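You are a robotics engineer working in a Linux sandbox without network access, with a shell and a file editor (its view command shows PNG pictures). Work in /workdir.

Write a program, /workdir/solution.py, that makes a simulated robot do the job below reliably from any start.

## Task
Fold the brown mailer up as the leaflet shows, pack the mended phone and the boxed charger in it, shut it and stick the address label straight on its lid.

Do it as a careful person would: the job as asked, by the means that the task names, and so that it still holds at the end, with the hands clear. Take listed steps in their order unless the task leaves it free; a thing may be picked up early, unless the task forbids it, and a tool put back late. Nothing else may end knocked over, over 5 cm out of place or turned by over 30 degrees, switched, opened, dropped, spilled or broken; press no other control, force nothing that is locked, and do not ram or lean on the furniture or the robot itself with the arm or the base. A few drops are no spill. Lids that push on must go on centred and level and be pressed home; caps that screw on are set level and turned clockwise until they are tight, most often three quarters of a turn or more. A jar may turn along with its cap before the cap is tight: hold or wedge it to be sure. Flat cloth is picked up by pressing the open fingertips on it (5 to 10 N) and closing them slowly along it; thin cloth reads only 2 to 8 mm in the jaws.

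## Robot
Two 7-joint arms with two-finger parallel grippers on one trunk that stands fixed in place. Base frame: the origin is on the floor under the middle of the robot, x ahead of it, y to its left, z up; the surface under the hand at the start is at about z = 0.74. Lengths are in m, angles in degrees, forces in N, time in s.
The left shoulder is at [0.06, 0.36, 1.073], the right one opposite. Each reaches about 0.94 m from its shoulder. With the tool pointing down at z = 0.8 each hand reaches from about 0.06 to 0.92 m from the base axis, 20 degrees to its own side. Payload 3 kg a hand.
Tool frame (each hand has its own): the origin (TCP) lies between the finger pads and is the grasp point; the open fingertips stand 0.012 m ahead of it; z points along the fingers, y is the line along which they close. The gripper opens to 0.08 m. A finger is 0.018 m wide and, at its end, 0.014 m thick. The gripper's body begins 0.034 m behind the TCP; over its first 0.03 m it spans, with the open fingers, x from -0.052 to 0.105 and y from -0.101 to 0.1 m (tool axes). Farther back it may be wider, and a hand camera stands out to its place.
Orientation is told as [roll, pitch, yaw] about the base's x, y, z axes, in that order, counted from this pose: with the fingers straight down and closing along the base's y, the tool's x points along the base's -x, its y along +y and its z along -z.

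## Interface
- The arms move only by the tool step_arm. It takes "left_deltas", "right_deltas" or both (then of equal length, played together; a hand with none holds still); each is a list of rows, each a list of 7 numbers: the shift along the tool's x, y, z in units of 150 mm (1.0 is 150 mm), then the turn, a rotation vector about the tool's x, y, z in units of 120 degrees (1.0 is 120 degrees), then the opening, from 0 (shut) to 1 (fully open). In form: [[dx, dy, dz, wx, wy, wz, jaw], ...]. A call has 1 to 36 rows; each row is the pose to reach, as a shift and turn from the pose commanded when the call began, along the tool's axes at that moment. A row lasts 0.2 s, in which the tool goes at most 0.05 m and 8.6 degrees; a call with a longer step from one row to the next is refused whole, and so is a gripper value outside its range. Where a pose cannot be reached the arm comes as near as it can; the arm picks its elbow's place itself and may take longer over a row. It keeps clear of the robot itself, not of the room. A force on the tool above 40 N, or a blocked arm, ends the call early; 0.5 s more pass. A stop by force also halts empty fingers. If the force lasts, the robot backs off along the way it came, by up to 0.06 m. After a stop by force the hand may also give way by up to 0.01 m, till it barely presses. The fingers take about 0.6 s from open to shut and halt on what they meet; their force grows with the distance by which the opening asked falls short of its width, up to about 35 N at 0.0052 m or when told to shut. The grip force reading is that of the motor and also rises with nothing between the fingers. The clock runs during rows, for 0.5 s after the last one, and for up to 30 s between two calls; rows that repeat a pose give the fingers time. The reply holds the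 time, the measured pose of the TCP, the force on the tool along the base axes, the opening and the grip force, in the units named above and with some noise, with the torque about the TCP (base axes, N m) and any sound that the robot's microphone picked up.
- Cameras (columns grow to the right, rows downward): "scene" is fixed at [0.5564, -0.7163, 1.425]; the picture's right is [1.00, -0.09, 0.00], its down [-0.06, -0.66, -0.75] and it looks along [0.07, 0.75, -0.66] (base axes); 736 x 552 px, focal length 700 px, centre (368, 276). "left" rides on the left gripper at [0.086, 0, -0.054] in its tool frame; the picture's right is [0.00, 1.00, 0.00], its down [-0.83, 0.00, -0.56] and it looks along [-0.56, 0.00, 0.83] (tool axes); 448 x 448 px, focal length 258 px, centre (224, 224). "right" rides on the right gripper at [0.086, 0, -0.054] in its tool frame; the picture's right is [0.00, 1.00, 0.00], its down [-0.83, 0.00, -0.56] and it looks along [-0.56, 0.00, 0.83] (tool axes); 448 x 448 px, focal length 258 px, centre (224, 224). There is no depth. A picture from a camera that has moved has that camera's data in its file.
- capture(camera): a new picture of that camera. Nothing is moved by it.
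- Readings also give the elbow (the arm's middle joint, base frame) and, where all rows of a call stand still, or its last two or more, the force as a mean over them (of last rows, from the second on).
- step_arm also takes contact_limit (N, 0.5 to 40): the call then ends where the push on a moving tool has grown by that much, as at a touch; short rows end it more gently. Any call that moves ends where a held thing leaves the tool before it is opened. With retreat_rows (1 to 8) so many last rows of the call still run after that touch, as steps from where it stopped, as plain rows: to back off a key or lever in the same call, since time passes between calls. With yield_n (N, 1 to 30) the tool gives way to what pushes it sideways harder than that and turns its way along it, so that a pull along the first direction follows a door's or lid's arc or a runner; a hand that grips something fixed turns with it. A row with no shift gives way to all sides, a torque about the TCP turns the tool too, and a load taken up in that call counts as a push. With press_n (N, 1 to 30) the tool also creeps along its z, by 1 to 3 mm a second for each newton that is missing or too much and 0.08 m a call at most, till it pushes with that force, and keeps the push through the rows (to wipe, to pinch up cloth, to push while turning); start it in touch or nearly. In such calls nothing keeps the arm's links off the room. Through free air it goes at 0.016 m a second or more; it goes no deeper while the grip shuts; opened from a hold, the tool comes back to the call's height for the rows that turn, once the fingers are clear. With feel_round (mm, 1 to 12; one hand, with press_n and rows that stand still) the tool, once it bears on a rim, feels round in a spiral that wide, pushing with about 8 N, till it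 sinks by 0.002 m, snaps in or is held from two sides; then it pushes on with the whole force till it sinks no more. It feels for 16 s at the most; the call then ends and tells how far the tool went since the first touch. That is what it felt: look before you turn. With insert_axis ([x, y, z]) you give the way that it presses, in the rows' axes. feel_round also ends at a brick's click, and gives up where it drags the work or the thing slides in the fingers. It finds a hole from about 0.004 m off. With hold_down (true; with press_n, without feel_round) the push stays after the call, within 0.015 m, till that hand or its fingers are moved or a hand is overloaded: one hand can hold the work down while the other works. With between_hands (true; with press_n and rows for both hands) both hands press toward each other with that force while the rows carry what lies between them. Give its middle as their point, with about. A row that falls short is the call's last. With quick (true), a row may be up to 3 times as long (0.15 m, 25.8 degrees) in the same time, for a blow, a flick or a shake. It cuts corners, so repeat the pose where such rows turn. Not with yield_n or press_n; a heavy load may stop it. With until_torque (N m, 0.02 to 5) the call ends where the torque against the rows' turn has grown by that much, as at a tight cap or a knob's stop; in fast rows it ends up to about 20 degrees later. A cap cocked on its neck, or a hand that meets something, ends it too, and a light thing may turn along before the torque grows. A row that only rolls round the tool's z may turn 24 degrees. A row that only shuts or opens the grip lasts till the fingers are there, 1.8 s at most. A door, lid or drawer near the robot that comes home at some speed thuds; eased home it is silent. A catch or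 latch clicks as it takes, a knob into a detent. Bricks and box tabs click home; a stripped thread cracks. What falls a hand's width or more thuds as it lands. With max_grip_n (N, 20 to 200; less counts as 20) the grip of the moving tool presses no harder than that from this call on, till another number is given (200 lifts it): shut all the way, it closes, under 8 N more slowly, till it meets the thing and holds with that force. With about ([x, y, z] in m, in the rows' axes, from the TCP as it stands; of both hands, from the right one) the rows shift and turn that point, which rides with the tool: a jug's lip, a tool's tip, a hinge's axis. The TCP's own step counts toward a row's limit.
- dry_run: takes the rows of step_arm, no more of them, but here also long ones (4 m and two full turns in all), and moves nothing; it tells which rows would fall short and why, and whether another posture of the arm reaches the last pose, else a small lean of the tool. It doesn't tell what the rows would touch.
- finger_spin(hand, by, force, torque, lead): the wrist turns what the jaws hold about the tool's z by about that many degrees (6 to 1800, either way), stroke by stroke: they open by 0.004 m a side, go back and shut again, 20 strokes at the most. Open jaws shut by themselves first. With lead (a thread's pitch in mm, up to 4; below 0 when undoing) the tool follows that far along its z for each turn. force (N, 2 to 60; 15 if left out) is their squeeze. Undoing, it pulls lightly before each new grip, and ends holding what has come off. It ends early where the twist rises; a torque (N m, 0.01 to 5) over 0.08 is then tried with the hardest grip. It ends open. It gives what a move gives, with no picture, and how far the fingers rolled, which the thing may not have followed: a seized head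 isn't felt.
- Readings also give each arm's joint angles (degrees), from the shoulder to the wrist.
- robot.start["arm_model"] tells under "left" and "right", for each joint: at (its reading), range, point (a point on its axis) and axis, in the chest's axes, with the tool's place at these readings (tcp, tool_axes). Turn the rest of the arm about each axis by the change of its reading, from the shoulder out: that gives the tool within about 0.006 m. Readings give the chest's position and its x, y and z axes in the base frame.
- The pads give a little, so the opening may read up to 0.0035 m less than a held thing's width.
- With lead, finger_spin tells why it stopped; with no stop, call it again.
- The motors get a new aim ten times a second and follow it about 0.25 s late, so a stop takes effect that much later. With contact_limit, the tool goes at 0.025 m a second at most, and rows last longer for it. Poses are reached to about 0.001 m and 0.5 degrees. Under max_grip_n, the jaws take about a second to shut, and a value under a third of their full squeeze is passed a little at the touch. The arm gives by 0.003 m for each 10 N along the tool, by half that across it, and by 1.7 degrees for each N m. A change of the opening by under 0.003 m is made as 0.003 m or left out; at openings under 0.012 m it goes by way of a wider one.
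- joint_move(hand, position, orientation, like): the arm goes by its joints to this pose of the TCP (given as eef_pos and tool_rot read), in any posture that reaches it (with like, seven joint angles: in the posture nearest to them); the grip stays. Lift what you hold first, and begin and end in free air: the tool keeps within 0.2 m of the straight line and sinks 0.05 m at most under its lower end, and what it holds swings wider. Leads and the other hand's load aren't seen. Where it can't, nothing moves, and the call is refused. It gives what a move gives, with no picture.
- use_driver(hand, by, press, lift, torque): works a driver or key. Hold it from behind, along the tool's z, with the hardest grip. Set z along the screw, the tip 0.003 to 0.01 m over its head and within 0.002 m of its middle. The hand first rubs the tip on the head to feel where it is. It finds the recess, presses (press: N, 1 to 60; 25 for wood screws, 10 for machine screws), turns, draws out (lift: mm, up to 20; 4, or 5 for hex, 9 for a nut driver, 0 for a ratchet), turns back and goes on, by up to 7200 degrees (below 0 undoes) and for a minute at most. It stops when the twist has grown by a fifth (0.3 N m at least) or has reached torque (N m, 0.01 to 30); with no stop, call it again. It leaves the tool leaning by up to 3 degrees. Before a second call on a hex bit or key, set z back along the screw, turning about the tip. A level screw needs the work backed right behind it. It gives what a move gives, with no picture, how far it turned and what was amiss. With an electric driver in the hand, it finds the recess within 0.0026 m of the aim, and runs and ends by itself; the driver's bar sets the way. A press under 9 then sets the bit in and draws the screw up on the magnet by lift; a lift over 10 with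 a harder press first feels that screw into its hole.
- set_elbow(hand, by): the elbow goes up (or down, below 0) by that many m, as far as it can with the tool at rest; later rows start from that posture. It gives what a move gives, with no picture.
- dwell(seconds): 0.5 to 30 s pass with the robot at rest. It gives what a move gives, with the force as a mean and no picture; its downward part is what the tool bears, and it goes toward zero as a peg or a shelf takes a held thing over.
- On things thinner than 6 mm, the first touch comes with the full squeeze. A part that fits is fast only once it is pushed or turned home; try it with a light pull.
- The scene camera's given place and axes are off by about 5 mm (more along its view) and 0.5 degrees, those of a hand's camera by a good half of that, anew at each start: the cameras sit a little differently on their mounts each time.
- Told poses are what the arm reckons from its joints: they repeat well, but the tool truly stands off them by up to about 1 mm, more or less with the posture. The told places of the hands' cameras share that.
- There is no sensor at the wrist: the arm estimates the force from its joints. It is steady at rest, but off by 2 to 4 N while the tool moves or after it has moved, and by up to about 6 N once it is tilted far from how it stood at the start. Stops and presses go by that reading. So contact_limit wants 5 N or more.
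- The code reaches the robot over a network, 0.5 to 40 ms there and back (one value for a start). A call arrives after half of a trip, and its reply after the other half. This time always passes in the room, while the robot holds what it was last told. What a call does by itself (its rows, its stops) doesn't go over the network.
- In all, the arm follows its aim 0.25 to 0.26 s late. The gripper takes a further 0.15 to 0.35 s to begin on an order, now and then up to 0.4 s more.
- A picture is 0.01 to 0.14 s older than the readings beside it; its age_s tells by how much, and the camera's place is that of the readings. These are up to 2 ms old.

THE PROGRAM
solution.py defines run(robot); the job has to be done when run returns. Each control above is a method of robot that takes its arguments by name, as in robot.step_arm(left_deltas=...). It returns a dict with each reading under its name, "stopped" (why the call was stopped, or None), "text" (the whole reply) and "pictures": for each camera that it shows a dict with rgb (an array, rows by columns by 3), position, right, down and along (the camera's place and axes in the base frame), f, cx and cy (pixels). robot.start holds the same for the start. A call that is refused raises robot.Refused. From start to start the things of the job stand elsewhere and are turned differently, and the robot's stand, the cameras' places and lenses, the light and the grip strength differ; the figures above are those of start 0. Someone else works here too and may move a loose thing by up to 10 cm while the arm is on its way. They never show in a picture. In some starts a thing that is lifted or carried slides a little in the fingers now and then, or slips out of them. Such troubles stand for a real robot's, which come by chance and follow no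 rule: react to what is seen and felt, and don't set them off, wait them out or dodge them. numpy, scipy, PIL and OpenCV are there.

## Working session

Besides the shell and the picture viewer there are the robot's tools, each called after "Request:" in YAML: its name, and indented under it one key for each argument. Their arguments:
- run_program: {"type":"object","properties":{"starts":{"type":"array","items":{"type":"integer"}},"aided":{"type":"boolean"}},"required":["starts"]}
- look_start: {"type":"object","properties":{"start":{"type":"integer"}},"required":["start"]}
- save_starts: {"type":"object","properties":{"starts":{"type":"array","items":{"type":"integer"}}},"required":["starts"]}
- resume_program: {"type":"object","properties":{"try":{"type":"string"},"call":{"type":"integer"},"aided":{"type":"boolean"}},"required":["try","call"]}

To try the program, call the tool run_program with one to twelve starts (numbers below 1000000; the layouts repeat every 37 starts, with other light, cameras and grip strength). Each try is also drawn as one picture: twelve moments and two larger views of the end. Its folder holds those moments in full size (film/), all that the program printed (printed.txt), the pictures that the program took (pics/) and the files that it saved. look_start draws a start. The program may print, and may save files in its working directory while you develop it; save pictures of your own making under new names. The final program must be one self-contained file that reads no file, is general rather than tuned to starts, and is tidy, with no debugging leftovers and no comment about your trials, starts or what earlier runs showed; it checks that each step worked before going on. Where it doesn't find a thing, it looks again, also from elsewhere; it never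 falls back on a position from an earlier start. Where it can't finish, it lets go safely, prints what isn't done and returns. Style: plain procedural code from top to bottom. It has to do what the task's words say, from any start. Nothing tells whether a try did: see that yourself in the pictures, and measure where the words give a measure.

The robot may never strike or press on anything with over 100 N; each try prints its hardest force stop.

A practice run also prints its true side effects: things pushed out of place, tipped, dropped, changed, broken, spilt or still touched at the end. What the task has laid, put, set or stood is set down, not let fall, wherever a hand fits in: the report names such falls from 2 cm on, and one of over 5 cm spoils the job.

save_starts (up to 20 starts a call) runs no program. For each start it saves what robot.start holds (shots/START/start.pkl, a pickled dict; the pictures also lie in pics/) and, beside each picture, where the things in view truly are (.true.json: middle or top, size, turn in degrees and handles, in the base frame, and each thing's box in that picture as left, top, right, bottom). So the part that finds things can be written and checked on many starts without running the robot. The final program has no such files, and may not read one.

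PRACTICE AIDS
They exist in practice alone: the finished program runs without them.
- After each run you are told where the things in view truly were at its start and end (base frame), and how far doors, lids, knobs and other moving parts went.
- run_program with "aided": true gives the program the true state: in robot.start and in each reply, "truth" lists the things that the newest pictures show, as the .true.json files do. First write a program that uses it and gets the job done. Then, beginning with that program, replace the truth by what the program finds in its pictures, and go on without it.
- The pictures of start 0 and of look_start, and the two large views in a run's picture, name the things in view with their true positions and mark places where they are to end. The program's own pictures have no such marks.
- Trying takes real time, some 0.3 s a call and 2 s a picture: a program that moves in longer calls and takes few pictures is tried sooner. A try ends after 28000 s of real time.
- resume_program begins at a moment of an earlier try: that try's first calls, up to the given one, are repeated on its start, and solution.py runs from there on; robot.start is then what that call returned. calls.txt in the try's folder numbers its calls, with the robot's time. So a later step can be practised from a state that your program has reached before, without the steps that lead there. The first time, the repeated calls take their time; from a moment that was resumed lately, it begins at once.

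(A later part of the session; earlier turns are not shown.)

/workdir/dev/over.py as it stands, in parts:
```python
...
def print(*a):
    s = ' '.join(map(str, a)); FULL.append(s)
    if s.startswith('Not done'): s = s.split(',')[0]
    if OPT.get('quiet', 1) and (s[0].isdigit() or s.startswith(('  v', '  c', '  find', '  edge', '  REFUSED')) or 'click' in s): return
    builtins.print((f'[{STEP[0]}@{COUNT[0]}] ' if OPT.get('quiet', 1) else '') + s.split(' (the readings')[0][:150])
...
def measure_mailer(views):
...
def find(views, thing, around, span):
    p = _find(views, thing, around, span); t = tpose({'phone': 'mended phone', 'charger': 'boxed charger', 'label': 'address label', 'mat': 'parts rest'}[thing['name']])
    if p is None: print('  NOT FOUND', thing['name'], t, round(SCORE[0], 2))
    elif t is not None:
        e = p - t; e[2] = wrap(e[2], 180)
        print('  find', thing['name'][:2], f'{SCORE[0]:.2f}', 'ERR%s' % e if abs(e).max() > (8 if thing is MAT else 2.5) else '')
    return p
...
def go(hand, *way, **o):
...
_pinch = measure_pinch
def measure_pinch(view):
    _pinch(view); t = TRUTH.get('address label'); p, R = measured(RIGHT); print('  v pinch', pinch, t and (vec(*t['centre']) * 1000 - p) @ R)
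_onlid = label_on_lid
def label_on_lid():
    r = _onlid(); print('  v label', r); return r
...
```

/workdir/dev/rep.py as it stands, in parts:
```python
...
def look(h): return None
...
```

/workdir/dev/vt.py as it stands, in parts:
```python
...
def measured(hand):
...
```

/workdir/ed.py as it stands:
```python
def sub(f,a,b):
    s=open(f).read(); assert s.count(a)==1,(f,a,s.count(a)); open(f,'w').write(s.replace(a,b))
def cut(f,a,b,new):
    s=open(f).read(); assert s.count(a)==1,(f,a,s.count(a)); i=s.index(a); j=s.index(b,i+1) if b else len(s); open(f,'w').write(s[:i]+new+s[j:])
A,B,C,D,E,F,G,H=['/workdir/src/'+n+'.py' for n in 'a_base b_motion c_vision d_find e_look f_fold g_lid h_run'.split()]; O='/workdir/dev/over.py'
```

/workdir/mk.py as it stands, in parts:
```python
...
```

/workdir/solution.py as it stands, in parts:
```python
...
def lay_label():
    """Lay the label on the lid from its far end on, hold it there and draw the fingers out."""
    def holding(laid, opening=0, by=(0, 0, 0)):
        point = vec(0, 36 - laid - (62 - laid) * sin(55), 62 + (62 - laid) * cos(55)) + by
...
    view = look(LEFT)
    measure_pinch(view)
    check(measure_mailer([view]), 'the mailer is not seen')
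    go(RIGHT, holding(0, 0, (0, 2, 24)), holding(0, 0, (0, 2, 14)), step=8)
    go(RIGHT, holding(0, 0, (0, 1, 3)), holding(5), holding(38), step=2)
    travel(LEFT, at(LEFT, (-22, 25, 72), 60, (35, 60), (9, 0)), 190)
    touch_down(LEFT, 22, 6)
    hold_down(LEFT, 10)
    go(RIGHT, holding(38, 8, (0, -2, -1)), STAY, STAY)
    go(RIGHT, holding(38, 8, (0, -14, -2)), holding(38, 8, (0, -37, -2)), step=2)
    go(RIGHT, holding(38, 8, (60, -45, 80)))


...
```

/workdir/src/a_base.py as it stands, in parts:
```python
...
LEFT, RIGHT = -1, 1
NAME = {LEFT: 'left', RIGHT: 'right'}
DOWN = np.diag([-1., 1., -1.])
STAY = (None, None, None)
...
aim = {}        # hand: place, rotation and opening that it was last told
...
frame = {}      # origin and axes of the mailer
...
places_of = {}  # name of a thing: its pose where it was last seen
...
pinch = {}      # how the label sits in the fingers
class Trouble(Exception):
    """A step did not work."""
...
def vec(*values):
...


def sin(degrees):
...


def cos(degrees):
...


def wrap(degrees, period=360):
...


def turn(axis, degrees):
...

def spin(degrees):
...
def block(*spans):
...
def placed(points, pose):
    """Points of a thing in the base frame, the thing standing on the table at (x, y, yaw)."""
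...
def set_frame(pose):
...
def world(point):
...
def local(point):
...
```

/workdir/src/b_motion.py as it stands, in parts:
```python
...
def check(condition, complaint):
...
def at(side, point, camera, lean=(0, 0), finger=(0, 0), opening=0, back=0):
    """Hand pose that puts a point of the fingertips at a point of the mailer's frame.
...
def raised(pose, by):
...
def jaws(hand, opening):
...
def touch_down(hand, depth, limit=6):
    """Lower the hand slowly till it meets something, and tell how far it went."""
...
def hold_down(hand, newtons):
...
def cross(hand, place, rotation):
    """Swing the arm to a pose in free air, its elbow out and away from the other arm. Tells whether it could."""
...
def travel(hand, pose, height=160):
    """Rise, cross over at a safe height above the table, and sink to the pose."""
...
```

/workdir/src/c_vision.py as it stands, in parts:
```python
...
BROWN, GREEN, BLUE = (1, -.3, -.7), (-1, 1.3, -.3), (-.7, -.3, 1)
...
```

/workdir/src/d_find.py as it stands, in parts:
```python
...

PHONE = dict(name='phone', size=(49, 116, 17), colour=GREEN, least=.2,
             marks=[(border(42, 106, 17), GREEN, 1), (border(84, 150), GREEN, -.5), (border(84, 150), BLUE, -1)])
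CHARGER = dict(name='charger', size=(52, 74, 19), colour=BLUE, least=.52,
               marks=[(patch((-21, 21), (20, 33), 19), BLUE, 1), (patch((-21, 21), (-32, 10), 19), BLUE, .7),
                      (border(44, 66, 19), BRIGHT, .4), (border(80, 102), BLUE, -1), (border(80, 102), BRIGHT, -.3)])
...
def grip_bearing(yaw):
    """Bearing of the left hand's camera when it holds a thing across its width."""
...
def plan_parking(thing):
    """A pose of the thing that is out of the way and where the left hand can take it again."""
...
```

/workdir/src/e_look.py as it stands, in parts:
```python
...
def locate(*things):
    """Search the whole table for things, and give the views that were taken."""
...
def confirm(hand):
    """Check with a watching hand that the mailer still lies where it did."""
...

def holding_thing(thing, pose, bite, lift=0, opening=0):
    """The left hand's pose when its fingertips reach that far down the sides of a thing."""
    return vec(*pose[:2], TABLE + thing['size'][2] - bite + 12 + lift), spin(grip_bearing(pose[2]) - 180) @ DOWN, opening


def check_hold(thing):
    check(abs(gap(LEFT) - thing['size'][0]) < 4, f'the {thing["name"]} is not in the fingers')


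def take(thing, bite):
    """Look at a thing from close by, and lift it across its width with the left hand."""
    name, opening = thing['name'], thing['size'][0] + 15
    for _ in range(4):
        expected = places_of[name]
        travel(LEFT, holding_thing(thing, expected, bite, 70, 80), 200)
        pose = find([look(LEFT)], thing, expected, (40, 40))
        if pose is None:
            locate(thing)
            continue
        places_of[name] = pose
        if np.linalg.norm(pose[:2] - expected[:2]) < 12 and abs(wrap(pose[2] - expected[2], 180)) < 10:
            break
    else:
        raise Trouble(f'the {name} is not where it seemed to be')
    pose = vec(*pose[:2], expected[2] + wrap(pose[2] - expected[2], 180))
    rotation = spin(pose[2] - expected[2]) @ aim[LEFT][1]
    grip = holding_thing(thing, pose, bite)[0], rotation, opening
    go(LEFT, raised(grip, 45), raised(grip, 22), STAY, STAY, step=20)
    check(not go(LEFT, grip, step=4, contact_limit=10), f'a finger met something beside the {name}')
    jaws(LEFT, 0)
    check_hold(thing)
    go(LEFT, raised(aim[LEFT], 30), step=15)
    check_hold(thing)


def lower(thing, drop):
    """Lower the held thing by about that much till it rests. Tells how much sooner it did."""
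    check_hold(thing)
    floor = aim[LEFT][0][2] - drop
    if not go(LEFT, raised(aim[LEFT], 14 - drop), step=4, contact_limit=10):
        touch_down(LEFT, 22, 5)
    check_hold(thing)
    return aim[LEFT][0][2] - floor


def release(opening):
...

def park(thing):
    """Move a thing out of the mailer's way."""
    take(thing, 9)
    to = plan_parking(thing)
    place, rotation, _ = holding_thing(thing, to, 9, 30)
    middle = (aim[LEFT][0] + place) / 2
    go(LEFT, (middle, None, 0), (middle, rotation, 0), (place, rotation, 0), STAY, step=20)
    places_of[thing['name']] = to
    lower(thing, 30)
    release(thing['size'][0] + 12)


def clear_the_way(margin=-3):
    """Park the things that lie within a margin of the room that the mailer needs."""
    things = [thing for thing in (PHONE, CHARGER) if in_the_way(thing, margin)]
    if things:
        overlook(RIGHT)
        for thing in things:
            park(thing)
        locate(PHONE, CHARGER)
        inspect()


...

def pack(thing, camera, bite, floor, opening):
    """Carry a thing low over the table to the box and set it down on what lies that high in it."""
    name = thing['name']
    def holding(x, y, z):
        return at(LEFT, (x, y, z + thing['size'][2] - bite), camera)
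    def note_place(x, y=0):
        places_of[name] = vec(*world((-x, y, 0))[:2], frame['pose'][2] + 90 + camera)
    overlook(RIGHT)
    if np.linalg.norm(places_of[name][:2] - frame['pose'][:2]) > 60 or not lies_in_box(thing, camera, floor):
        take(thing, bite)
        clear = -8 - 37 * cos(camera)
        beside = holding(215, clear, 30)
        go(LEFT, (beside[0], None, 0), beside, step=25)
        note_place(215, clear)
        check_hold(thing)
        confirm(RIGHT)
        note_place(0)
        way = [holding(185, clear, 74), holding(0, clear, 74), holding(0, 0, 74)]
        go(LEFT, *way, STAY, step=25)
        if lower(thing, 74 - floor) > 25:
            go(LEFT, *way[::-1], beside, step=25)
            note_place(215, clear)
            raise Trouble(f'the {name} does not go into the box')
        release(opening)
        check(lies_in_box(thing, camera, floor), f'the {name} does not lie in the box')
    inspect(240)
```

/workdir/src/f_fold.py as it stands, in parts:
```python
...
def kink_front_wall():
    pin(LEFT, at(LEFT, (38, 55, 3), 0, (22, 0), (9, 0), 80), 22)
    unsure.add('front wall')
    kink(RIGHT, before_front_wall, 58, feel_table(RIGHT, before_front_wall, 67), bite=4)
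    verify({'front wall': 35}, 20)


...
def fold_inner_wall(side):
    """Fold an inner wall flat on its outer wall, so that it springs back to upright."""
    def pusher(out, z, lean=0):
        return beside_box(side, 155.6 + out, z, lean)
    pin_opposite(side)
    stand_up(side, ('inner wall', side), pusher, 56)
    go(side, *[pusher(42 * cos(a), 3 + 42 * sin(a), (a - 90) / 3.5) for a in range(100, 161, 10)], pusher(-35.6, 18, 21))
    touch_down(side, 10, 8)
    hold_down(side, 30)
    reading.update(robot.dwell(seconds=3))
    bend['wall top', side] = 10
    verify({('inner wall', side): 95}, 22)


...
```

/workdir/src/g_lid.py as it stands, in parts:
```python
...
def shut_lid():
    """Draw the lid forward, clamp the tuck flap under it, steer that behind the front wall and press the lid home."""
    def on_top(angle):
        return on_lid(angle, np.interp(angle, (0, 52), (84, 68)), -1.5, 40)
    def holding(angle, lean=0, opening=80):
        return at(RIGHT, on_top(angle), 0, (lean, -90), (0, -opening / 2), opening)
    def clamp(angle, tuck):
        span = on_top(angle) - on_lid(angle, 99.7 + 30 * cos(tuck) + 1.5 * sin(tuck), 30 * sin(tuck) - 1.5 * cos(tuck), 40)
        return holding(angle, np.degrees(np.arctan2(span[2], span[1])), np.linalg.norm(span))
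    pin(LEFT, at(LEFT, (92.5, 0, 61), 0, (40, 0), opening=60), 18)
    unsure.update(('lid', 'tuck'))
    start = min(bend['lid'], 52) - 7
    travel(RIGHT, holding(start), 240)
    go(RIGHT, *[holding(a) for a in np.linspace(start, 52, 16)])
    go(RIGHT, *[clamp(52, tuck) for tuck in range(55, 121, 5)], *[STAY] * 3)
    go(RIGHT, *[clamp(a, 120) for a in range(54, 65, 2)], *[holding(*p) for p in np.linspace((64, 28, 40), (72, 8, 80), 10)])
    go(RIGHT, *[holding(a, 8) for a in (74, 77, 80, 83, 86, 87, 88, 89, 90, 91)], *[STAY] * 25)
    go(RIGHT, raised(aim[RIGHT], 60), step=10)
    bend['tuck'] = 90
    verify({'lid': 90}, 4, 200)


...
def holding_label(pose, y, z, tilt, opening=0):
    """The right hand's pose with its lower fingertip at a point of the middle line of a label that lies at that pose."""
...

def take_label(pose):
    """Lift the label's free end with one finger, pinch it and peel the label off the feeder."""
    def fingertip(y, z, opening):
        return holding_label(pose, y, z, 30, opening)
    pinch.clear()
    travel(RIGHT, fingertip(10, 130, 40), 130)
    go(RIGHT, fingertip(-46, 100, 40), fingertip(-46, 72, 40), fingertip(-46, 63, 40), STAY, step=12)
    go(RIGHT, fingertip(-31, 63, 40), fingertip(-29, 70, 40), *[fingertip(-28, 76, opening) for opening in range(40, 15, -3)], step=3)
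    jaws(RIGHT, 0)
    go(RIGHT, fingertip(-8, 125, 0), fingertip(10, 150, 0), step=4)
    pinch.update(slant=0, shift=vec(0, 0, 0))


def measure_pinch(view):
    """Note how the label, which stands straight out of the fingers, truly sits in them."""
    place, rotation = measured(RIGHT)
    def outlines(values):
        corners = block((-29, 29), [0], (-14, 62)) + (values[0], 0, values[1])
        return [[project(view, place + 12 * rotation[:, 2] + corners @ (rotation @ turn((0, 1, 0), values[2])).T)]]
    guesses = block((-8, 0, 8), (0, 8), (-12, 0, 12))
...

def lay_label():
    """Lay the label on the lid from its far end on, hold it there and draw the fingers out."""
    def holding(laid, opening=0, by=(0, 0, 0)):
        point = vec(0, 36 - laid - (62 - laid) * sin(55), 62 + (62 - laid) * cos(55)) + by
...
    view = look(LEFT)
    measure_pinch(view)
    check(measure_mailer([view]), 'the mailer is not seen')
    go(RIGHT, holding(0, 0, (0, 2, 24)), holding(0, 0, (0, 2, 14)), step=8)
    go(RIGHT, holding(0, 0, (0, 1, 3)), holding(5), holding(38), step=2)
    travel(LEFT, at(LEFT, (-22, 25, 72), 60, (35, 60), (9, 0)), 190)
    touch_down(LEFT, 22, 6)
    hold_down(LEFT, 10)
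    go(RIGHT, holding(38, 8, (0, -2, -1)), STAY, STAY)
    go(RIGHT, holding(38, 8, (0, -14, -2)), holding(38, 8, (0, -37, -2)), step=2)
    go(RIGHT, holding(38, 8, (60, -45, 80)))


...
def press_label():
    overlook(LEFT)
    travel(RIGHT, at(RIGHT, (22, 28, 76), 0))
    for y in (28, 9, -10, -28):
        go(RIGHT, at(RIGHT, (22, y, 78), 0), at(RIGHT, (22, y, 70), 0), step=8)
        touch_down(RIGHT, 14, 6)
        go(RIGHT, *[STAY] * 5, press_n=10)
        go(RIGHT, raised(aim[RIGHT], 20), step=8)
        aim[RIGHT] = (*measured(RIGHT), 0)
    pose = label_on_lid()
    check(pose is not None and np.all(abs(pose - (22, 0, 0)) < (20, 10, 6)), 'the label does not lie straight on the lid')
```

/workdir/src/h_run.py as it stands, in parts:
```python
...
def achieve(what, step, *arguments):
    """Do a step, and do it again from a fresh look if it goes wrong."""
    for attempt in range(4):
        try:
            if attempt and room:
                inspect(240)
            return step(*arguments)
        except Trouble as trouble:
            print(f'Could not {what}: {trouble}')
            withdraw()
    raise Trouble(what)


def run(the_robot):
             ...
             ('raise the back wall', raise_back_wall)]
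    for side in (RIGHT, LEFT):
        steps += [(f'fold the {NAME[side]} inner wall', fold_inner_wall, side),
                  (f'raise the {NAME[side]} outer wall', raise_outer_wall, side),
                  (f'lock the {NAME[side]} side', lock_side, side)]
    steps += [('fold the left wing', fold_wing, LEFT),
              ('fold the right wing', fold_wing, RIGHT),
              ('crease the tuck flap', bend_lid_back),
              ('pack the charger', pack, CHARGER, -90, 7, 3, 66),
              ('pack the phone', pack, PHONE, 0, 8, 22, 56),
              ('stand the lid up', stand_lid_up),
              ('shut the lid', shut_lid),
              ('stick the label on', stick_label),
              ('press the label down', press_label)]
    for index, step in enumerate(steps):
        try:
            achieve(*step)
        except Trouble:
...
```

```bash
cd /workdir; python3 - <<'E'
from ed import *
sub(D,"size=(49, 116, 17), colour=GREEN,","size=(49, 116, 17), bite=8, colour=GREEN,")
sub(D,"size=(52, 74, 19), colour=BLUE,","size=(52, 74, 19), bite=7, colour=BLUE,")
cut(E,"def holding_thing(","def check_hold(",'''def upright_grip(pose):
    return spin(grip_bearing(pose[2]) - 180) @ DOWN


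def reaching_lean(pose):
    """The turn of the left hand, mostly about the line of its jaws, that brings a far thing within reach."""
    x, y, _ = (vec(*pose[:2], 0) - (60, 360, 0)) @ upright_grip(pose)
    distance = np.hypot(x, y)
    return turn(vec(-y, 10 * x, 0) * distance / (10 * x * x + y * y), max(distance - 775, 0) / 3.6)


def holding_thing(thing, pose, rotation, lift=0, opening=0):
    """The left hand's pose with its fingertips a little way down the sides of a thing."""
    return placed((0, 0, thing['size'][2] - thing['bite'] + lift), pose) - 12 * rotation[:, 2], rotation, opening


''')
cut(E,"def take(","def lower(",'''def take(thing):
    """Look at a thing from close by, and lift it across its width with the left hand. Tells how that hand leans."""
    name, opening = thing['name'], thing['size'][0] + 15
    for _ in range(4):
        expected = places_of[name]
        lean = reaching_lean(expected)
        travel(LEFT, holding_thing(thing, expected, upright_grip(expected) @ lean, 70, 80), 200)
        pose = find([look(LEFT)], thing, expected, (40, 40))
        if pose is None:
            locate(thing)
            continue
        places_of[name] = pose
        swing = wrap(pose[2] - expected[2], 180)
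        if np.linalg.norm(pose[:2] - expected[:2]) < 12 and abs(swing) < 10:
            break
    else:
        raise Trouble(f'the {name} is not where it seemed to be')
    grip = holding_thing(thing, pose, spin(swing) @ aim[LEFT][1], 0, opening)
    go(LEFT, raised(grip, 45), raised(grip, 22), STAY, STAY, step=20)
    check(not go(LEFT, grip, step=4, contact_limit=10), f'a finger met something beside the {name}')
    jaws(LEFT, 0)
    check_hold(thing)
    go(LEFT, raised(aim[LEFT], 30), step=15)
    check_hold(thing)
    places_of[name] = vec(*pose[:2], expected[2])
    return lean


''')
cut(E,"def park(","def clear_the_way(",'''def park(thing, lean):
    """Set the held thing down out of the mailer's way."""
    to = plan_parking(thing)
    place, rotation, _ = holding_thing(thing, to, upright_grip(to) @ lean, 30)
    middle = (aim[LEFT][0] + place) / 2
    go(LEFT, (middle, None, 0), (middle, rotation, 0), (place, rotation, 0), STAY, step=20)
    places_of[thing['name']] = to
    lower(thing, 30)
    release(thing['size'][0] + 12)


''')
sub(E,"            park(thing)\n","            park(thing, take(thing))\n")
sub(E,"def pack(thing, camera, bite, floor, opening):","def pack(thing, camera, floor, opening):")
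sub(E,"z + thing['size'][2] - bite), camera)","z + thing['size'][2] - thing['bite']), camera)")
sub(E,"        take(thing, bite)\n","""        lean = take(thing)
        if lean[2, 2] < cos(2):
            park(thing, lean)
            take(thing)
""")
sub(H,"pack, CHARGER, -90, 7, 3, 66)","pack, CHARGER, -90, 3, 66)")
sub(H,"pack, PHONE, 0, 8, 22, 56)","pack, PHONE, 0, 22, 56)")
sub(H,"for attempt in range(4):","for attempt in range(6):")
sub(F,"67), bite=4)","67), bite=6)")
sub(F,"""    touch_down(side, 10, 8)
    hold_down(side, 30)""","""    go(side, raised(aim[side], -10), step=1, contact_limit=8)
    hold_down(side, 30)""")
sub(G,"*[holding(*p) for p in np.linspace((64, 28, 40), (72, 8, 80), 10)])","*[holding(*p) for p in np.linspace((65, 28, 33), (70, 16, 34), 5)], STAY, STAY)\n    go(RIGHT, *[holding(*p) for p in np.linspace((70, 16, 34), (73, 8, 80), 8)])")
sub(G,"for a in (74, 77, 80,","for a in (75, 77, 80,")
sub(G,"touch_down(RIGHT, 14, 6)","touch_down(RIGHT, 20, 6)")
cut(G,"def take_label(","def measure_pinch(",'''def take_label(pose):
    """Lift the label's free end with one finger, pinch it and peel the label off the feeder."""
    def fingertip(y, z, share=1):
        return holding_label(pose, y, z, tilt, share * 20 / sin(tilt))
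    pinch.clear()
    for tilt in (30, 21, 15):
        if cross(RIGHT, *fingertip(-52, 115)[:2]):
            break
    else:
        raise Trouble('the label is out of reach')
    touch = 12 * sin(tilt) - 37
    go(RIGHT, fingertip(-52, 115), STAY, fingertip(-46, 100), fingertip(-46, 72), fingertip(-46, 63), STAY, step=12)
    go(RIGHT, fingertip(touch, 63), fingertip(touch + 2, 70), *[fingertip(-28, 76, share) for share in np.linspace(1, .3, 12)], step=3)
    jaws(RIGHT, 0)
    go(RIGHT, fingertip(-8, 125, 0), fingertip(10, 150, 0), step=4)
    pinch.update(slant=0, shift=vec(0, 0, 0))


''')
sub(G,'''def measure_pinch(view):
    """Note how the label, which stands straight out of the fingers, truly sits in them."""
    place, rotation = measured(RIGHT)
''','''def measure_pinch():
    """Show the label, which stands straight out of the fingers, to the left camera and note how it sits in them."""
    travel(RIGHT, at(RIGHT, (10, -15, 153), 90, (50, 0)), 200)
    view, (place, rotation) = look(LEFT), measured(RIGHT)
''')
sub(G,"""    travel(RIGHT, holding(0, 0, (0, 2, 24)), 200)
    view = look(LEFT)
    measure_pinch(view)
    check(measure_mailer([view]), 'the mailer is not seen')
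    go(RIGHT, holding(0, 0, (0, 2, 24)), holding(0, 0, (0, 2, 14)), step=8)
""","""    travel(RIGHT, holding(0, 0, (0, 2, 24)), 170)
    confirm(LEFT)
    go(RIGHT, holding(0, 0, (0, 2, 24)), holding(0, 0, (0, 2, 14)), step=8)
""")
sub(G,"    lay_label()\n","    measure_pinch()\n    lay_label()\n")
sub(O,"def measure_pinch(view):\n    _pinch(view);","def measure_pinch():\n    _pinch();")
E
cat > /tmp/c.py <<'E'
for f in ('f_fold','g_lid'): exec(open(f'/workdir/src/{f}.py').read())
from scipy.spatial import cKDTree, ConvexHull
def cloud(pose):
    p,R,g=pose; parts=[block((-32,32),(-103,103),(-34,-100)),block((-54,0),(-20,20),(-40,-80)),block((20,110),(-20,20),(-40,-100)),block((-55,55),(-55,85),(-100,-260))]
    for s in NAME: parts.append(np.r_[block((-9,9),s*(g/2+vec(0,14)),(12,-7)),block((-11,11),s*(g/2+vec(4,26)),(-23,-36))])
    rng=np.random.default_rng(0); out=[]
    for q in parts:
        for tri in ConvexHull(q).simplices:
            a=q[tri]; n=int(np.linalg.norm(np.cross(a[1]-a[0],a[2]-a[0]))/16)+3; out.append(rng.dirichlet((1,1,1),n)@a)
    return np.concatenate(out)@R.T+p
def dist(a,b): return cKDTree(cloud(a)).query(cloud(b))[0].min()
set_frame((640,-28,-90))
def holding(laid, opening=0, by=(0, 0, 0)):
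    point = vec(0, 36 - laid - (62 - laid) * sin(55), 62 + (62 - laid) * cos(55)) + by
    return holding_label(vec(*world((22 + point[0], 0, 0))[:2], frame['pose'][2]), *point[1:], 55, opening)
Rr=holding(38,8)
for cam,lean in ((60,(35,60)),(60,(30,35)),(60,(32,40)),(70,(32,35)),(75,(35,30)),(80,(35,25)),(50,(40,30)),(60,(40,30)),(70,(40,25)),(60,(45,25))):
    P=at(LEFT,(-22,25,60),cam,lean,(9,0)); w=P[0]-210*P[1][:,2]
    print(cam,lean,[round(dist(raised(P,h),Rr)) for h in (0,30,70,110)],'reach',round(np.hypot(*(w[:2]-(60,360)))),'low',round(np.sort(cloud(P)[:,2]-740)[0]), 'palm low',round((block((-32,32),(-103,103),[-34])@P[1].T+P[0])[:,2].min()-740))
E
python3 dev/vt.py "$(cat /tmp/c.py)"
```

```text
60 (35, 60) [18, 7, 3, 7] reach 791 low 45 palm low 84
60 (30, 35) [1, 1, 1, 4] reach 736 low 56 palm low 68
60 (32, 40) [6, 0, 0, 4] reach 747 low 51 palm low 69
70 (32, 35) [5, 0, 0, 5] reach 736 low 55 palm low 58
75 (35, 30) [5, 0, 1, 6] reach 726 low 48 palm low 47
80 (35, 25) [1, 0, 0, 7] reach 714 low 43 palm low 42
50 (40, 30) [14, 1, 0, 4] reach 731 low 35 palm low 59
60 (40, 30) [16, 1, 0, 5] reach 729 low 38 palm low 49
70 (40, 25) [10, 1, 0, 5] reach 716 low 39 palm low 38
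60 (45, 25) [19, 3, 1, 3] reach 717 low 31 palm low 37
```

```bash
cd /workdir; cat > /tmp/c2.py <<'E'
exec(open('/tmp/c.py').read().split('for cam,lean in')[0])
for cam,lean in ((60,(35,60)),(50,(40,30)),(60,(40,30)),(55,(38,38)),(60,(38,40)),(50,(38,40)),(45,(40,35))):
    Ps=[at(LEFT,(-22,25,z),cam,lean,(9,0),back=b) for z,b in ((59,0),(72,0),(72,30),(72,60),(120,60),(170,60))]; w=[P[0]-210*P[1][:,2] for P in Ps]
    c=local(cloud(Ps[0])); c=c[(np.linalg.norm(c-(22,25,60),axis=1)>30)&(abs(c[:,0])<95)&(abs(c[:,1])<57)]
    print(cam,lean,[round(dist(P,Rr)) for P in Ps],'reach',[round(np.hypot(*(x[:2]-(60,360)))) for x in w[::5]],'over box',round(c[:,2].min()))
E
python3 dev/vt.py "$(cat /tmp/c2.py)"
```

```text
60 (35, 60) [18, 16, 16, 27, 35, 52] reach [791, 810] over box 77
50 (40, 30) [15, 7, 7, 17, 26, 40] reach [731, 736] over box 59
60 (40, 30) [17, 10, 10, 18, 28, 39] reach [729, 735] over box 50
55 (38, 38) [16, 9, 9, 18, 29, 43] reach [748, 758] over box 64
60 (38, 40) [18, 11, 10, 20, 31, 44] reach [752, 763] over box 61
50 (38, 40) [15, 11, 10, 19, 29, 45] reach [754, 765] over box 71
45 (40, 35) [15, 10, 10, 19, 28, 43] reach [744, 752] over box 69
```

```bash
cd /workdir; python3 - <<'E'
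from ed import *
sub(G,"""    travel(LEFT, at(LEFT, (-22, 25, 72), 60, (35, 60), (9, 0)), 190)
""","""    travel(LEFT, pressing(60), 190)
    go(LEFT, pressing(0), STAY, step=12)
""")
sub(G,"""    travel(RIGHT, holding(0, 0, (0, 2, 24)), 170)""","""    def pressing(back):
        return at(LEFT, (-22, 26, 72), 50, (38, 40), (9, 0), back=back)
    travel(RIGHT, holding(0, 0, (0, 2, 24)), 170)""")
E
./mk.py "dict(strict=6,hush=1)"; python3 -m pyflakes solution.py 2>/dev/null | head
```

```text
(no output)
```

Request:
run_program:
  starts: [19,33,11,6,1,5,7,34,25,16]
  aided: true

```text
start 19: the program ran to its end; ended at 1108 s after 629 calls; force stops 2, the hardest at 40 N; side effects: parcel label is still touched; picture: runs/066_start19/film.png
truly, at the start (base frame, m): brown mailer middle [0.419, -0.113, 0.741], turned -98.0 degrees; mended phone middle [0.437, 0.142, 0.748], turned -76.0 degrees; brown mailer inside top [0.423, -0.114, 0.743], turned -98.0 degrees; boxed charger middle [0.646, 0.107, 0.749], turned 30.0 degrees; address label middle [0.384, -0.476, 0.815], turned -97.0 degrees; brown mailer right inner wall middle [0.394, -0.296, 0.741], turned to -0.0 degrees (shut 90.0, open 0.0); label feeder middle [0.429, -0.482, 0.777], turned -97.0 degrees; brown mailer right wall top middle [0.398, -0.264, 0.741], turned to -0.0 degrees (shut 90.0, open 0.0); brown mailer right back ear middle [0.482, -0.233, 0.741], turned to 0.0 degrees (shut 90.0, open 0.0); brown mailer right outer wall middle [0.402, -0.232, 0.741], turned to -0.0 degrees (shut 90.0, open 0.0); brown mailer right lid wing middle [0.563, -0.235, 0.741], turned to 0.0 degrees (shut 90.0, open 0.0); brown mailer right front ear middle [0.325, -0.212, 0.741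], turned to -0.0 degrees (shut 90.0, open 0.0); brown mailer back wall middle [0.499, -0.124, 0.741], turned to -0.0 degrees (shut 90.0, open 0.0); brown mailer lid middle [0.577, -0.135, 0.741], turned to -0.0 degrees (shut 90.0, open 0.0); brown mailer left inner wall middle [0.443, 0.069, 0.741], turned to 0.0 degrees (shut 90.0, open 0.0); brown mailer left back ear middle [0.512, -0.015, 0.741], turned to 0.0 degrees (shut 90.0, open 0.0)
truly, at the end (base frame, m): address label middle [0.404, -0.479, 0.885], turned -98.0 degrees; label feeder middle [0.429, -0.482, 0.777], turned -97.0 degrees; brown mailer right wall top middle [0.526, -0.196, 0.8], turned to 85.5 degrees (shut 90.0, open 0.0); brown mailer right outer wall middle [0.527, -0.199, 0.771], turned to 89.5 degrees (shut 90.0, open 0.0); brown mailer right inner wall middle [0.526, -0.192, 0.772], turned to 93.7 degrees (shut 90.0, open 0.0); brown mailer right lid wing middle [0.525, -0.185, 0.778], turned to 95.4 degrees (shut 90.0, open 0.0); brown mailer left wall top middle [0.502, -0.022, 0.8], turned to 85.4 degrees (shut 90.0, open 0.0); brown mailer front wall middle [0.463, -0.116, 0.77], turned to 89.2 degrees (shut 90.0, open 0.0); brown mailer left lid wing middle [0.504, -0.032, 0.778], turned to 96.5 degrees (shut 90.0, open 0.0); brown mailer tuck flap middle [0.466, -0.116, 0.773], turned to 90.0 degrees (shut 90.0, open 0.0); brown mailer lid middle [0.514, -0.109, 0.799], turned to 89.6 degrees (shut 90.0, open 0.0); brown mailer left inner wall middle [0.502, -0.026, 0.772], turned to 93.9 degrees (shut 90.0, open 0.0); brown mailer left outer wall middle [0.501, -0.019, 0.771], turned to 89.5 degrees (shut 90.0, open 0.0); brown mailer back wall middle [0.564, -0.102, 0.771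], turned to 91.2 degrees (shut 90.0, open 0.0)
truly, parts that move: brown mailer right inner wall turns from 90 (shut) to 0 (open) degrees: -0 at the start, -0 to 154.8 on the way, 93.7 at the end; brown mailer right wall top turns from 90 (shut) to 0 (open) degrees: -0 at the start, -2 to 89.4 on the way, 85.5 at the end; brown mailer right back ear turns from 90 (shut) to 0 (open) degrees: 0 at the start, 0 to 172 on the way, 89.5 at the end; brown mailer right outer wall turns from 90 (shut) to 0 (open) degrees: -0 at the start, -0.2 to 90.5 on the way, 89.5 at the end; brown mailer right lid wing turns from 90 (shut) to 0 (open) degrees: 0 at the start, -3.1 to 172 on the way, 95.4 at the end; brown mailer right front ear turns from 90 (shut) to 0 (open) degrees: -0 at the start, -78.8 to 172 on the way, 89.4 at the end; brown mailer back wall turns from 90 (shut) to 0 (open) degrees: -0 at the start, -0.3 to 92.7 on the way, 91.2 at the end; brown mailer lid turns from 90 (shut) to 0 (open) degrees: -0 at the start, -104.5 to 89.6 on the way, 89.6 at the end
[5@118]   STOP@118 l tcp[-34,55,18] F[1,-0,2] q[-19,74,59,106,-81,35,-2]
[5@118]   STOP@118 r tcp[30,-132,12] F[0,1,-1] q[-49,52,62,150,-91,44,-6]
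[5@121] Could not lift the front wall: stopped in row 10 (right hand): the force on the tool passed its limit at 40 N
[6@162]   STOP@162 l tcp[-41,124,18] F[-0,-0,2] q[-19,79,61,96,-75,38,-14]
[6@162]   STOP@162 r tcp[29,-20,37] F[-1,-2,9] q[-45,55,64,135,-78,48,-21]
[6@165] Could not fold the front wall: stopped in row 14 (left hand): the force on the tool passed its limit at 40 N
[23@617]   @617 right hand out of reach, approached as far as the arm can: row 3 (row 3: the arm would meet the robot's body; short by 0.024 m and 0.0 degrees)
[23@617] Could not stick the label on: a pose is out of reach
[23@618]   @618 right hand out of reach, approached as far as the arm can: row 1 (row 1: the arm would meet the robot's body; short by 0.003 m and 0.0 degrees)
[23@618] The right hand did not come clear: a pose is out of reach
[23@620]   @620 right hand out of reach, approached as far as the arm can: row 1 (row 1: the arm would meet the robot's body; short by 0.004 m and 0.0 degrees)
[23@620] Could not stick the label on: a pose is out of reach
[23@621]   @621 right hand out of reach, approached as far as the arm can: row 1 (row 1: the arm would meet the robot's body; short by 0.004 m and 0.0 degrees)
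[23@621] The right hand did not come clear: a pose is out of reach
[23@623]   @623 right hand out of reach, approached as far as the arm can: row 1 (row 1: the arm would meet the robot's body; short by 0.004 m and 0.0 degrees)
[23@623] Could not stick the label on: a pose is out of reach
[23@624]   @624 right hand out of reach, approached as far as the arm can: row 1 (row 1: the arm would meet the robot's body; short by 0.004 m and 0.0 degrees)
[23@624] The right hand did not come clear: a pose is out of reach
[23@626]   @626 right hand out of reach, approached as far as the arm can: row 1 (row 1: the arm would meet the robot's body; short by 0.004 m and 0.0 degrees)
[23@626] Could not stick the label on: a pose is out of reach
[23@627]    T rwto=86 rowa=90 riwa=94 rwi=95 lwto=85 fwa=89 lwi=96 tu=90 li=90 liwa=94 lowa=90 bwa=91
[23@629] Not done: stick the label on
[23@629] real 1204 s

start 33: the program ran to its end; ended at 1156 s after 653 calls; force stops 1, the hardest at 40 N; side effects: none; picture: runs/066_start33/film.png
truly, at the start (base frame, m): brown mailer middle [0.603, -0.095, 0.741], turned -103.0 degrees; mended phone middle [0.65, 0.181, 0.748], turned 98.0 degrees; brown mailer inside top [0.607, -0.096, 0.743], turned -103.0 degrees; boxed charger middle [0.818, 0.073, 0.749], turned 9.0 degrees; address label middle [0.786, -0.457, 0.815], turned -53.0 degrees; brown mailer left inner wall middle [0.644, 0.084, 0.741], turned to 0.0 degrees (shut 90.0, open 0.0); brown mailer left wall top middle [0.637, 0.054, 0.741], turned to -0.0 degrees (shut 90.0, open 0.0); brown mailer left front ear middle [0.551, 0.03, 0.741], turned to -0.0 degrees (shut 90.0, open 0.0); brown mailer left outer wall middle [0.63, 0.022, 0.741], turned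 to -0.0 degrees (shut 90.0, open 0.0); display module middle [0.56, 0.27, 0.754], turned 90.0 degrees; earpiece middle [0.635, 0.27, 0.754], turned -90.0 degrees; keypad middle [0.715, 0.27, 0.756], turned -90.0 degrees; brown mailer left back ear middle [0.705, -0.006, 0.741], turned to 0.0 degrees (shut 90.0, open 0.0); parts rest middle [0.66, 0.315, 0.746], turned -90.0 degrees; brown mailer front wall middle [0.525, -0.077, 0.741], turned to 0.0 degrees (shut 90.0, open 0.0); main board middle [0.58, 0.365, 0.754], turned -90.0 degrees
truly, at the end (base frame, m): address label middle [0.609, -0.049, 0.799], turned -90.0 degrees; brown mailer left wall top middle [0.611, 0.062, 0.8], turned to 86.5 degrees (shut 90.0, open 0.0); brown mailer right wall top middle [0.61, -0.114, 0.8], turned to 82.7 degrees (shut 90.0, open 0.0); brown mailer left lid wing middle [0.612, 0.051, 0.776], turned to 95.4 degrees (shut 90.0, open 0.0); brown mailer right lid wing middle [0.611, -0.104, 0.776], turned to 95.5 degrees (shut 90.0, open 0.0); brown mailer left outer wall middle [0.611, 0.065, 0.771], turned to 89.5 degrees (shut 90.0, open 0.0); brown mailer left inner wall middle [0.611, 0.058, 0.772], turned to 92.8 degrees (shut 90.0, open 0.0); brown mailer right inner wall middle [0.61, -0.11, 0.772], turned to 96.5 degrees (shut 90.0, open 0.0); brown mailer right outer wall middle [0.61, -0.117, 0.771], turned to 89.6 degrees (shut 90.0, open 0.0); brown mailer lid middle [0.611, -0.026, 0.797], turned to 91.5 degrees (shut 90.0, open 0.0); brown mailer front wall middle [0.559, -0.026, 0.77], turned to 89.3 degrees (shut 90.0, open 0.0); brown mailer tuck flap middle [0.562, -0.026, 0.769], turned to 88.0 degrees (shut 90.0, open 0.0); brown mailer back wall middle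 [0.661, -0.026, 0.771], turned to 91.2 degrees (shut 90.0, open 0.0); display module middle [0.56, 0.27, 0.754], turned 90.0 degrees; keypad middle [0.715, 0.27, 0.756], turned -90.0 degrees; parts rest middle [0.66, 0.315, 0.746], turned -90.0 degrees
truly, parts that move: brown mailer left inner wall turns from 90 (shut) to 0 (open) degrees: 0 at the start, -0.1 to 154.5 on the way, 92.8 at the end; brown mailer left wall top turns from 90 (shut) to 0 (open) degrees: -0 at the start, -0 to 89.8 on the way, 86.5 at the end; brown mailer left front ear turns from 90 (shut) to 0 (open) degrees: -0 at the start, -78.8 to 172 on the way, 89.4 at the end; brown mailer left outer wall turns from 90 (shut) to 0 (open) degrees: -0 at the start, -0.2 to 90.6 on the way, 89.5 at the end; brown mailer left back ear turns from 90 (shut) to 0 (open) degrees: 0 at the start, 0 to 172 on the way, 89.4 at the end; brown mailer front wall turns from 90 (shut) to 0 (open) degrees: 0 at the start, 0 to 163.5 on the way, 89.3 at the end; brown mailer right inner wall turns from 90 (shut) to 0 (open) degrees: -0 at the start, -0.1 to 154.8 on the way, 96.5 at the end; brown mailer right wall top turns from 90 (shut) to 0 (open) degrees: -0 at the start, -0 to 86.3 on the way, 82.7 at the end
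[5@135]   STOP@135 l tcp[-33,56,18] F[-1,-3,3] q[-23,77,60,95,-64,40,-34]
[5@135]   STOP@135 r tcp[30,-121,13] F[2,-0,-1] q[-31,62,61,126,-80,52,-6]
[5@138] Could not lift the front wall: stopped in row 4 (left hand): the force on the tool passed its limit at 40 N
[24@653] The mailer is folded, packed, shut and labelled.
[24@653] real 1305 s

start 11: the program ran to its end; ended at 1218 s after 660 calls; force stops 0; side effects: none; picture: runs/066_start11/film.png
truly, at the start (base frame, m): brown mailer middle [0.641, -0.198, 0.741], turned -113.0 degrees; mended phone middle [0.615, 0.157, 0.748], turned 120.0 degrees; brown mailer inside top [0.644, -0.199, 0.743], turned -113.0 degrees; boxed charger middle [0.805, 0.063, 0.749], turned -88.0 degrees; address label middle [0.761, -0.457, 0.815], turned -76.0 degrees; brown mailer right inner wall middle [0.568, -0.367, 0.741], turned to -0.0 degrees (shut 90.0, open 0.0); brown mailer right wall top middle [0.581, -0.338, 0.741], turned to -0.0 degrees (shut 90.0, open 0.0); brown mailer right outer wall middle [0.593, -0.308, 0.741], turned to -0.0 degrees (shut 90.0, open 0.0); brown mailer right front ear middle [0.525, -0.268, 0.741], turned to -0.0 degrees (shut 90.0, open 0.0); brown mailer right back ear middle [0.67, -0.33, 0.741], turned to 0.0 degrees (shut 90.0, open 0.0); brown mailer front wall middle [0.567, -0.166, 0.741], turned to 0.0 degrees (shut 90.0, open 0.0); brown mailer right lid wing middle [0.748, -0.353, 0.741], turned to 0.0 degrees (shut 90.0, open 0.0); brown mailer left front ear middle [0.611, -0.065, 0.741], turned to -0.0 degrees (shut 90.0, open 0.0); brown mailer back wall middle [0.715, -0.229, 0.741], turned to -0.0 degrees (shut 90.0, open 0.0); label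 feeder middle [0.804, -0.446, 0.777], turned -76.0 degrees; display module middle [0.61, 0.27, 0.754], turned 90.0 degrees
truly, at the end (base frame, m): address label middle [0.657, -0.049, 0.799], turned -90.0 degrees; brown mailer left wall top middle [0.659, 0.06, 0.8], turned to 84.8 degrees (shut 90.0, open 0.0); brown mailer right wall top middle [0.658, -0.115, 0.8], turned to 85.5 degrees (shut 90.0, open 0.0); brown mailer left lid wing middle [0.66, 0.05, 0.776], turned to 96.3 degrees (shut 90.0, open 0.0); brown mailer right lid wing middle [0.659, -0.105, 0.776], turned to 95.4 degrees (shut 90.0, open 0.0); brown mailer left outer wall middle [0.659, 0.064, 0.771], turned to 89.5 degrees (shut 90.0, open 0.0); brown mailer left inner wall middle [0.659, 0.057, 0.772], turned to 94.4 degrees (shut 90.0, open 0.0); brown mailer right outer wall middle [0.658, -0.118, 0.771], turned to 89.5 degrees (shut 90.0, open 0.0); brown mailer right inner wall middle [0.658, -0.111, 0.772], turned to 93.8 degrees (shut 90.0, open 0.0); brown mailer lid middle [0.659, -0.027, 0.797], turned to 91.5 degrees (shut 90.0, open 0.0); brown mailer front wall middle [0.607, -0.027, 0.77], turned to 89.3 degrees (shut 90.0, open 0.0); brown mailer tuck flap middle [0.61, -0.027, 0.769], turned to 88.1 degrees (shut 90.0, open 0.0); brown mailer back wall middle [0.709, -0.027, 0.771], turned to 91.2 degrees (shut 90.0, open 0.0); display module middle [0.61, 0.27, 0.754], turned 90.0 degrees; earpiece middle [0.685, 0.27, 0.754], turned -90.0 degrees; keypad middle [0.765, 0.27, 0.756], turned -90.0 degrees
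truly, parts that move: brown mailer right inner wall turns from 90 (shut) to 0 (open) degrees: -0 at the start, -0 to 154.6 on the way, 93.8 at the end; brown mailer right wall top turns from 90 (shut) to 0 (open) degrees: -0 at the start, -0 to 89.7 on the way, 85.5 at the end; brown mailer right outer wall turns from 90 (shut) to 0 (open) degrees: -0 at the start, -0.3 to 90.6 on the way, 89.5 at the end; brown mailer right front ear turns from 90 (shut) to 0 (open) degrees: -0 at the start, -78.8 to 172 on the way, 89.5 at the end; brown mailer right back ear turns from 90 (shut) to 0 (open) degrees: 0 at the start, 0 to 172 on the way, 89.5 at the end; brown mailer front wall turns from 90 (shut) to 0 (open) degrees: 0 at the start, 0 to 163.8 on the way, 89.3 at the end; brown mailer right lid wing turns from 90 (shut) to 0 (open) degrees: 0 at the start, -3.1 to 172 on the way, 95.4 at the end; brown mailer left front ear turns from 90 (shut) to 0 (open) degrees: -0 at the start, -78.8 to 172 on the way, 89.5 at the end
[0@20]   NOT FOUND charger [805.  63. -88.] 0.43
[1@44] Could not make room: the charger is not in the fingers
[1@57]   NOT FOUND charger [725.  91. -87.] 0.5
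[24@660] The mailer is folded, packed, shut and labelled.
[24@660] real 1322 s

start 6: the program ran to its end; ended at 1153 s after 630 calls; force stops 0; side effects: none; picture: runs/066_start6/film.png
truly, at the start (base frame, m): brown mailer middle [0.663, -0.154, 0.741], turned -21.0 degrees; mended phone middle [0.591, 0.156, 0.748], turned -174.0 degrees; brown mailer inside top [0.664, -0.151, 0.743], turned -21.0 degrees; boxed charger middle [0.694, 0.2, 0.749], turned 155.0 degrees; address label middle [0.57, -0.37, 0.815], turned -98.0 degrees; label feeder middle [0.615, -0.376, 0.777], turned -98.0 degrees; brown mailer front wall middle [0.634, -0.229, 0.741], turned to 0.0 degrees (shut 90.0, open 0.0); brown mailer right front ear middle [0.736, -0.268, 0.741], turned to -0.0 degrees (shut 90.0, open 0.0); display module middle [0.56, 0.32, 0.754], turned 90.0 degrees; brown mailer left front ear middle [0.532, -0.188, 0.741], turned to -0.0 degrees (shut 90.0, open 0.0); earpiece middle [0.635, 0.32, 0.754], turned -90.0 degrees; brown mailer left lid wing middle [0.627, 0.031, 0.741], turned to 0.0 degrees (shut 90.0, open 0.0); keypad middle [0.715, 0.32, 0.756], turned -90.0 degrees; brown mailer right outer wall middle [0.775, -0.198, 0.741], turned to -0.0 degrees (shut 90.0, open 0.0); brown mailer left outer wall middle [0.551, -0.111, 0.741], turned to -0.0 degrees (shut 90.0, open 0.0); parts rest middle [0.66, 0.365, 0.746], turned -90.0 degrees
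truly, at the end (base frame, m): address label middle [0.597, -0.004, 0.799], turned -102.0 degrees; brown mailer left wall top middle [0.622, 0.105, 0.8], turned to 85.0 degrees (shut 90.0, open 0.0); brown mailer right wall top middle [0.588, -0.067, 0.8], turned to 85.7 degrees (shut 90.0, open 0.0); brown mailer left lid wing middle [0.621, 0.094, 0.776], turned to 96.5 degrees (shut 90.0, open 0.0); brown mailer right lid wing middle [0.591, -0.057, 0.776], turned to 95.2 degrees (shut 90.0, open 0.0); brown mailer left inner wall middle [0.622, 0.101, 0.772], turned to 94.3 degrees (shut 90.0, open 0.0); brown mailer left outer wall middle [0.623, 0.108, 0.771], turned to 89.5 degrees (shut 90.0, open 0.0); brown mailer right outer wall middle [0.587, -0.07, 0.771], turned to 89.5 degrees (shut 90.0, open 0.0); brown mailer right inner wall middle [0.588, -0.063, 0.772], turned to 93.6 degrees (shut 90.0, open 0.0); brown mailer lid middle [0.605, 0.019, 0.797], turned to 91.5 degrees (shut 90.0, open 0.0); brown mailer front wall middle [0.554, 0.029, 0.77], turned to 89.3 degrees (shut 90.0, open 0.0); brown mailer tuck flap middle [0.557, 0.029, 0.769], turned to 88.1 degrees (shut 90.0, open 0.0); brown mailer back wall middle [0.655, 0.009, 0.771], turned to 91.2 degrees (shut 90.0, open 0.0); display module middle [0.56, 0.32, 0.754], turned 90.0 degrees; earpiece middle [0.635, 0.32, 0.754], turned -90.0 degrees; keypad middle [0.715, 0.32, 0.756], turned -90.0 degrees
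truly, parts that move: brown mailer front wall turns from 90 (shut) to 0 (open) degrees: 0 at the start, 0 to 163.5 on the way, 89.3 at the end; brown mailer right front ear turns from 90 (shut) to 0 (open) degrees: -0 at the start, -78.8 to 172 on the way, 89.4 at the end; brown mailer left front ear turns from 90 (shut) to 0 (open) degrees: -0 at the start, -78.8 to 172 on the way, 89.4 at the end; brown mailer left lid wing turns from 90 (shut) to 0 (open) degrees: 0 at the start, 0 to 172 on the way, 96.5 at the end; brown mailer right outer wall turns from 90 (shut) to 0 (open) degrees: -0 at the start, -0.3 to 90.6 on the way, 89.5 at the end; brown mailer left outer wall turns from 90 (shut) to 0 (open) degrees: -0 at the start, -0.2 to 90.6 on the way, 89.5 at the end; brown mailer right wall top turns from 90 (shut) to 0 (open) degrees: -0 at the start, -0 to 89.7 on the way, 85.7 at the end; brown mailer left wall top turns from 90 (shut) to 0 (open) degrees: -0 at the start, -0 to 88.9 on the way, 85 at the end
[24@630] The mailer is folded, packed, shut and labelled.
[24@630] real 1314 s

start 1: the program ran to its end; ended at 1021 s after 581 calls; force stops 1, the hardest at 40 N; side effects: none; picture: runs/066_start1/film.png
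truly, at the start (base frame, m): brown mailer middle [0.56, 0.035, 0.741], turned -138.0 degrees; mended phone middle [0.604, 0.222, 0.748], turned -102.0 degrees; brown mailer inside top [0.563, 0.032, 0.743], turned -138.0 degrees; boxed charger middle [0.828, 0.197, 0.749], turned 37.0 degrees; address label middle [0.502, -0.303, 0.815], turned -93.0 degrees; label feeder middle [0.547, -0.306, 0.777], turned -93.0 degrees; brown mailer right lid wing middle [0.591, -0.151, 0.741], turned to 0.0 degrees (shut 90.0, open 0.0); brown mailer tuck flap middle [0.716, -0.14, 0.741], turned to -0.0 degrees (shut 90.0, open 0.0); brown mailer left front ear middle [0.59, 0.167, 0.741], turned to -0.0 degrees (shut 90.0, open 0.0); brown mailer right back ear middle [0.53, -0.097, 0.741], turned to 0.0 degrees (shut 90.0, open 0.0); brown mailer lid middle [0.666, -0.084, 0.741], turned to -0.0 degrees (shut 90.0, open 0.0); earpiece middle [0.585, 0.37, 0.754], turned -90.0 degrees; brown mailer left outer wall middle [0.65, 0.115, 0.741], turned to -0.0 degrees (shut 90.0, open 0.0); brown mailer left wall top middle [0.674, 0.137, 0.741], turned to -0.0 degrees (shut 90.0, open 0.0); brown mailer front wall middle [0.507, 0.095, 0.741], turned to 0.0 degrees (shut 90.0, open 0.0); brown mailer left inner wall middle [0.698, 0.157, 0.741], turned to 0.0 degrees (shut 90.0, open 0.0)
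truly, at the end (base frame, m): brown mailer middle [0.471, -0.09, 0.786], turned -72.0 degrees; mended phone middle [0.781, 0.3, 0.748], turned -90.0 degrees; brown mailer inside top [0.474, -0.089, 0.783], turned -72.0 degrees; boxed charger middle [0.54, 0.07, 0.749], turned 105.0 degrees; address label middle [0.502, -0.303, 0.815], turned -93.0 degrees; brown mailer right wall top middle [0.546, -0.158, 0.814], turned to 85.1 degrees (shut 90.0, open 0.0); label feeder middle [0.547, -0.306, 0.777], turned -93.0 degrees; brown mailer right outer wall middle [0.523, -0.169, 0.8], turned to 89.5 degrees (shut 90.0, open 0.0); brown mailer right inner wall middle [0.522, -0.162, 0.8], turned to 94.1 degrees (shut 90.0, open 0.0); earpiece middle [0.585, 0.37, 0.754], turned -90.0 degrees; brown mailer front wall middle [0.471, -0.09, 0.845], turned to 89.6 degrees (shut 90.0, open 0.0); keypad middle [0.665, 0.37, 0.756], turned -90.0 degrees; display module middle [0.51, 0.37, 0.754], turned 90.0 degrees; parts rest middle [0.61, 0.415, 0.746], turned -90.0 degrees; brown mailer right lid wing middle [0.617, -0.124, 0.775], turned to 96.2 degrees (shut 90.0, open 0.0); main board middle [0.53, 0.465, 0.754], turned -90.0 degrees
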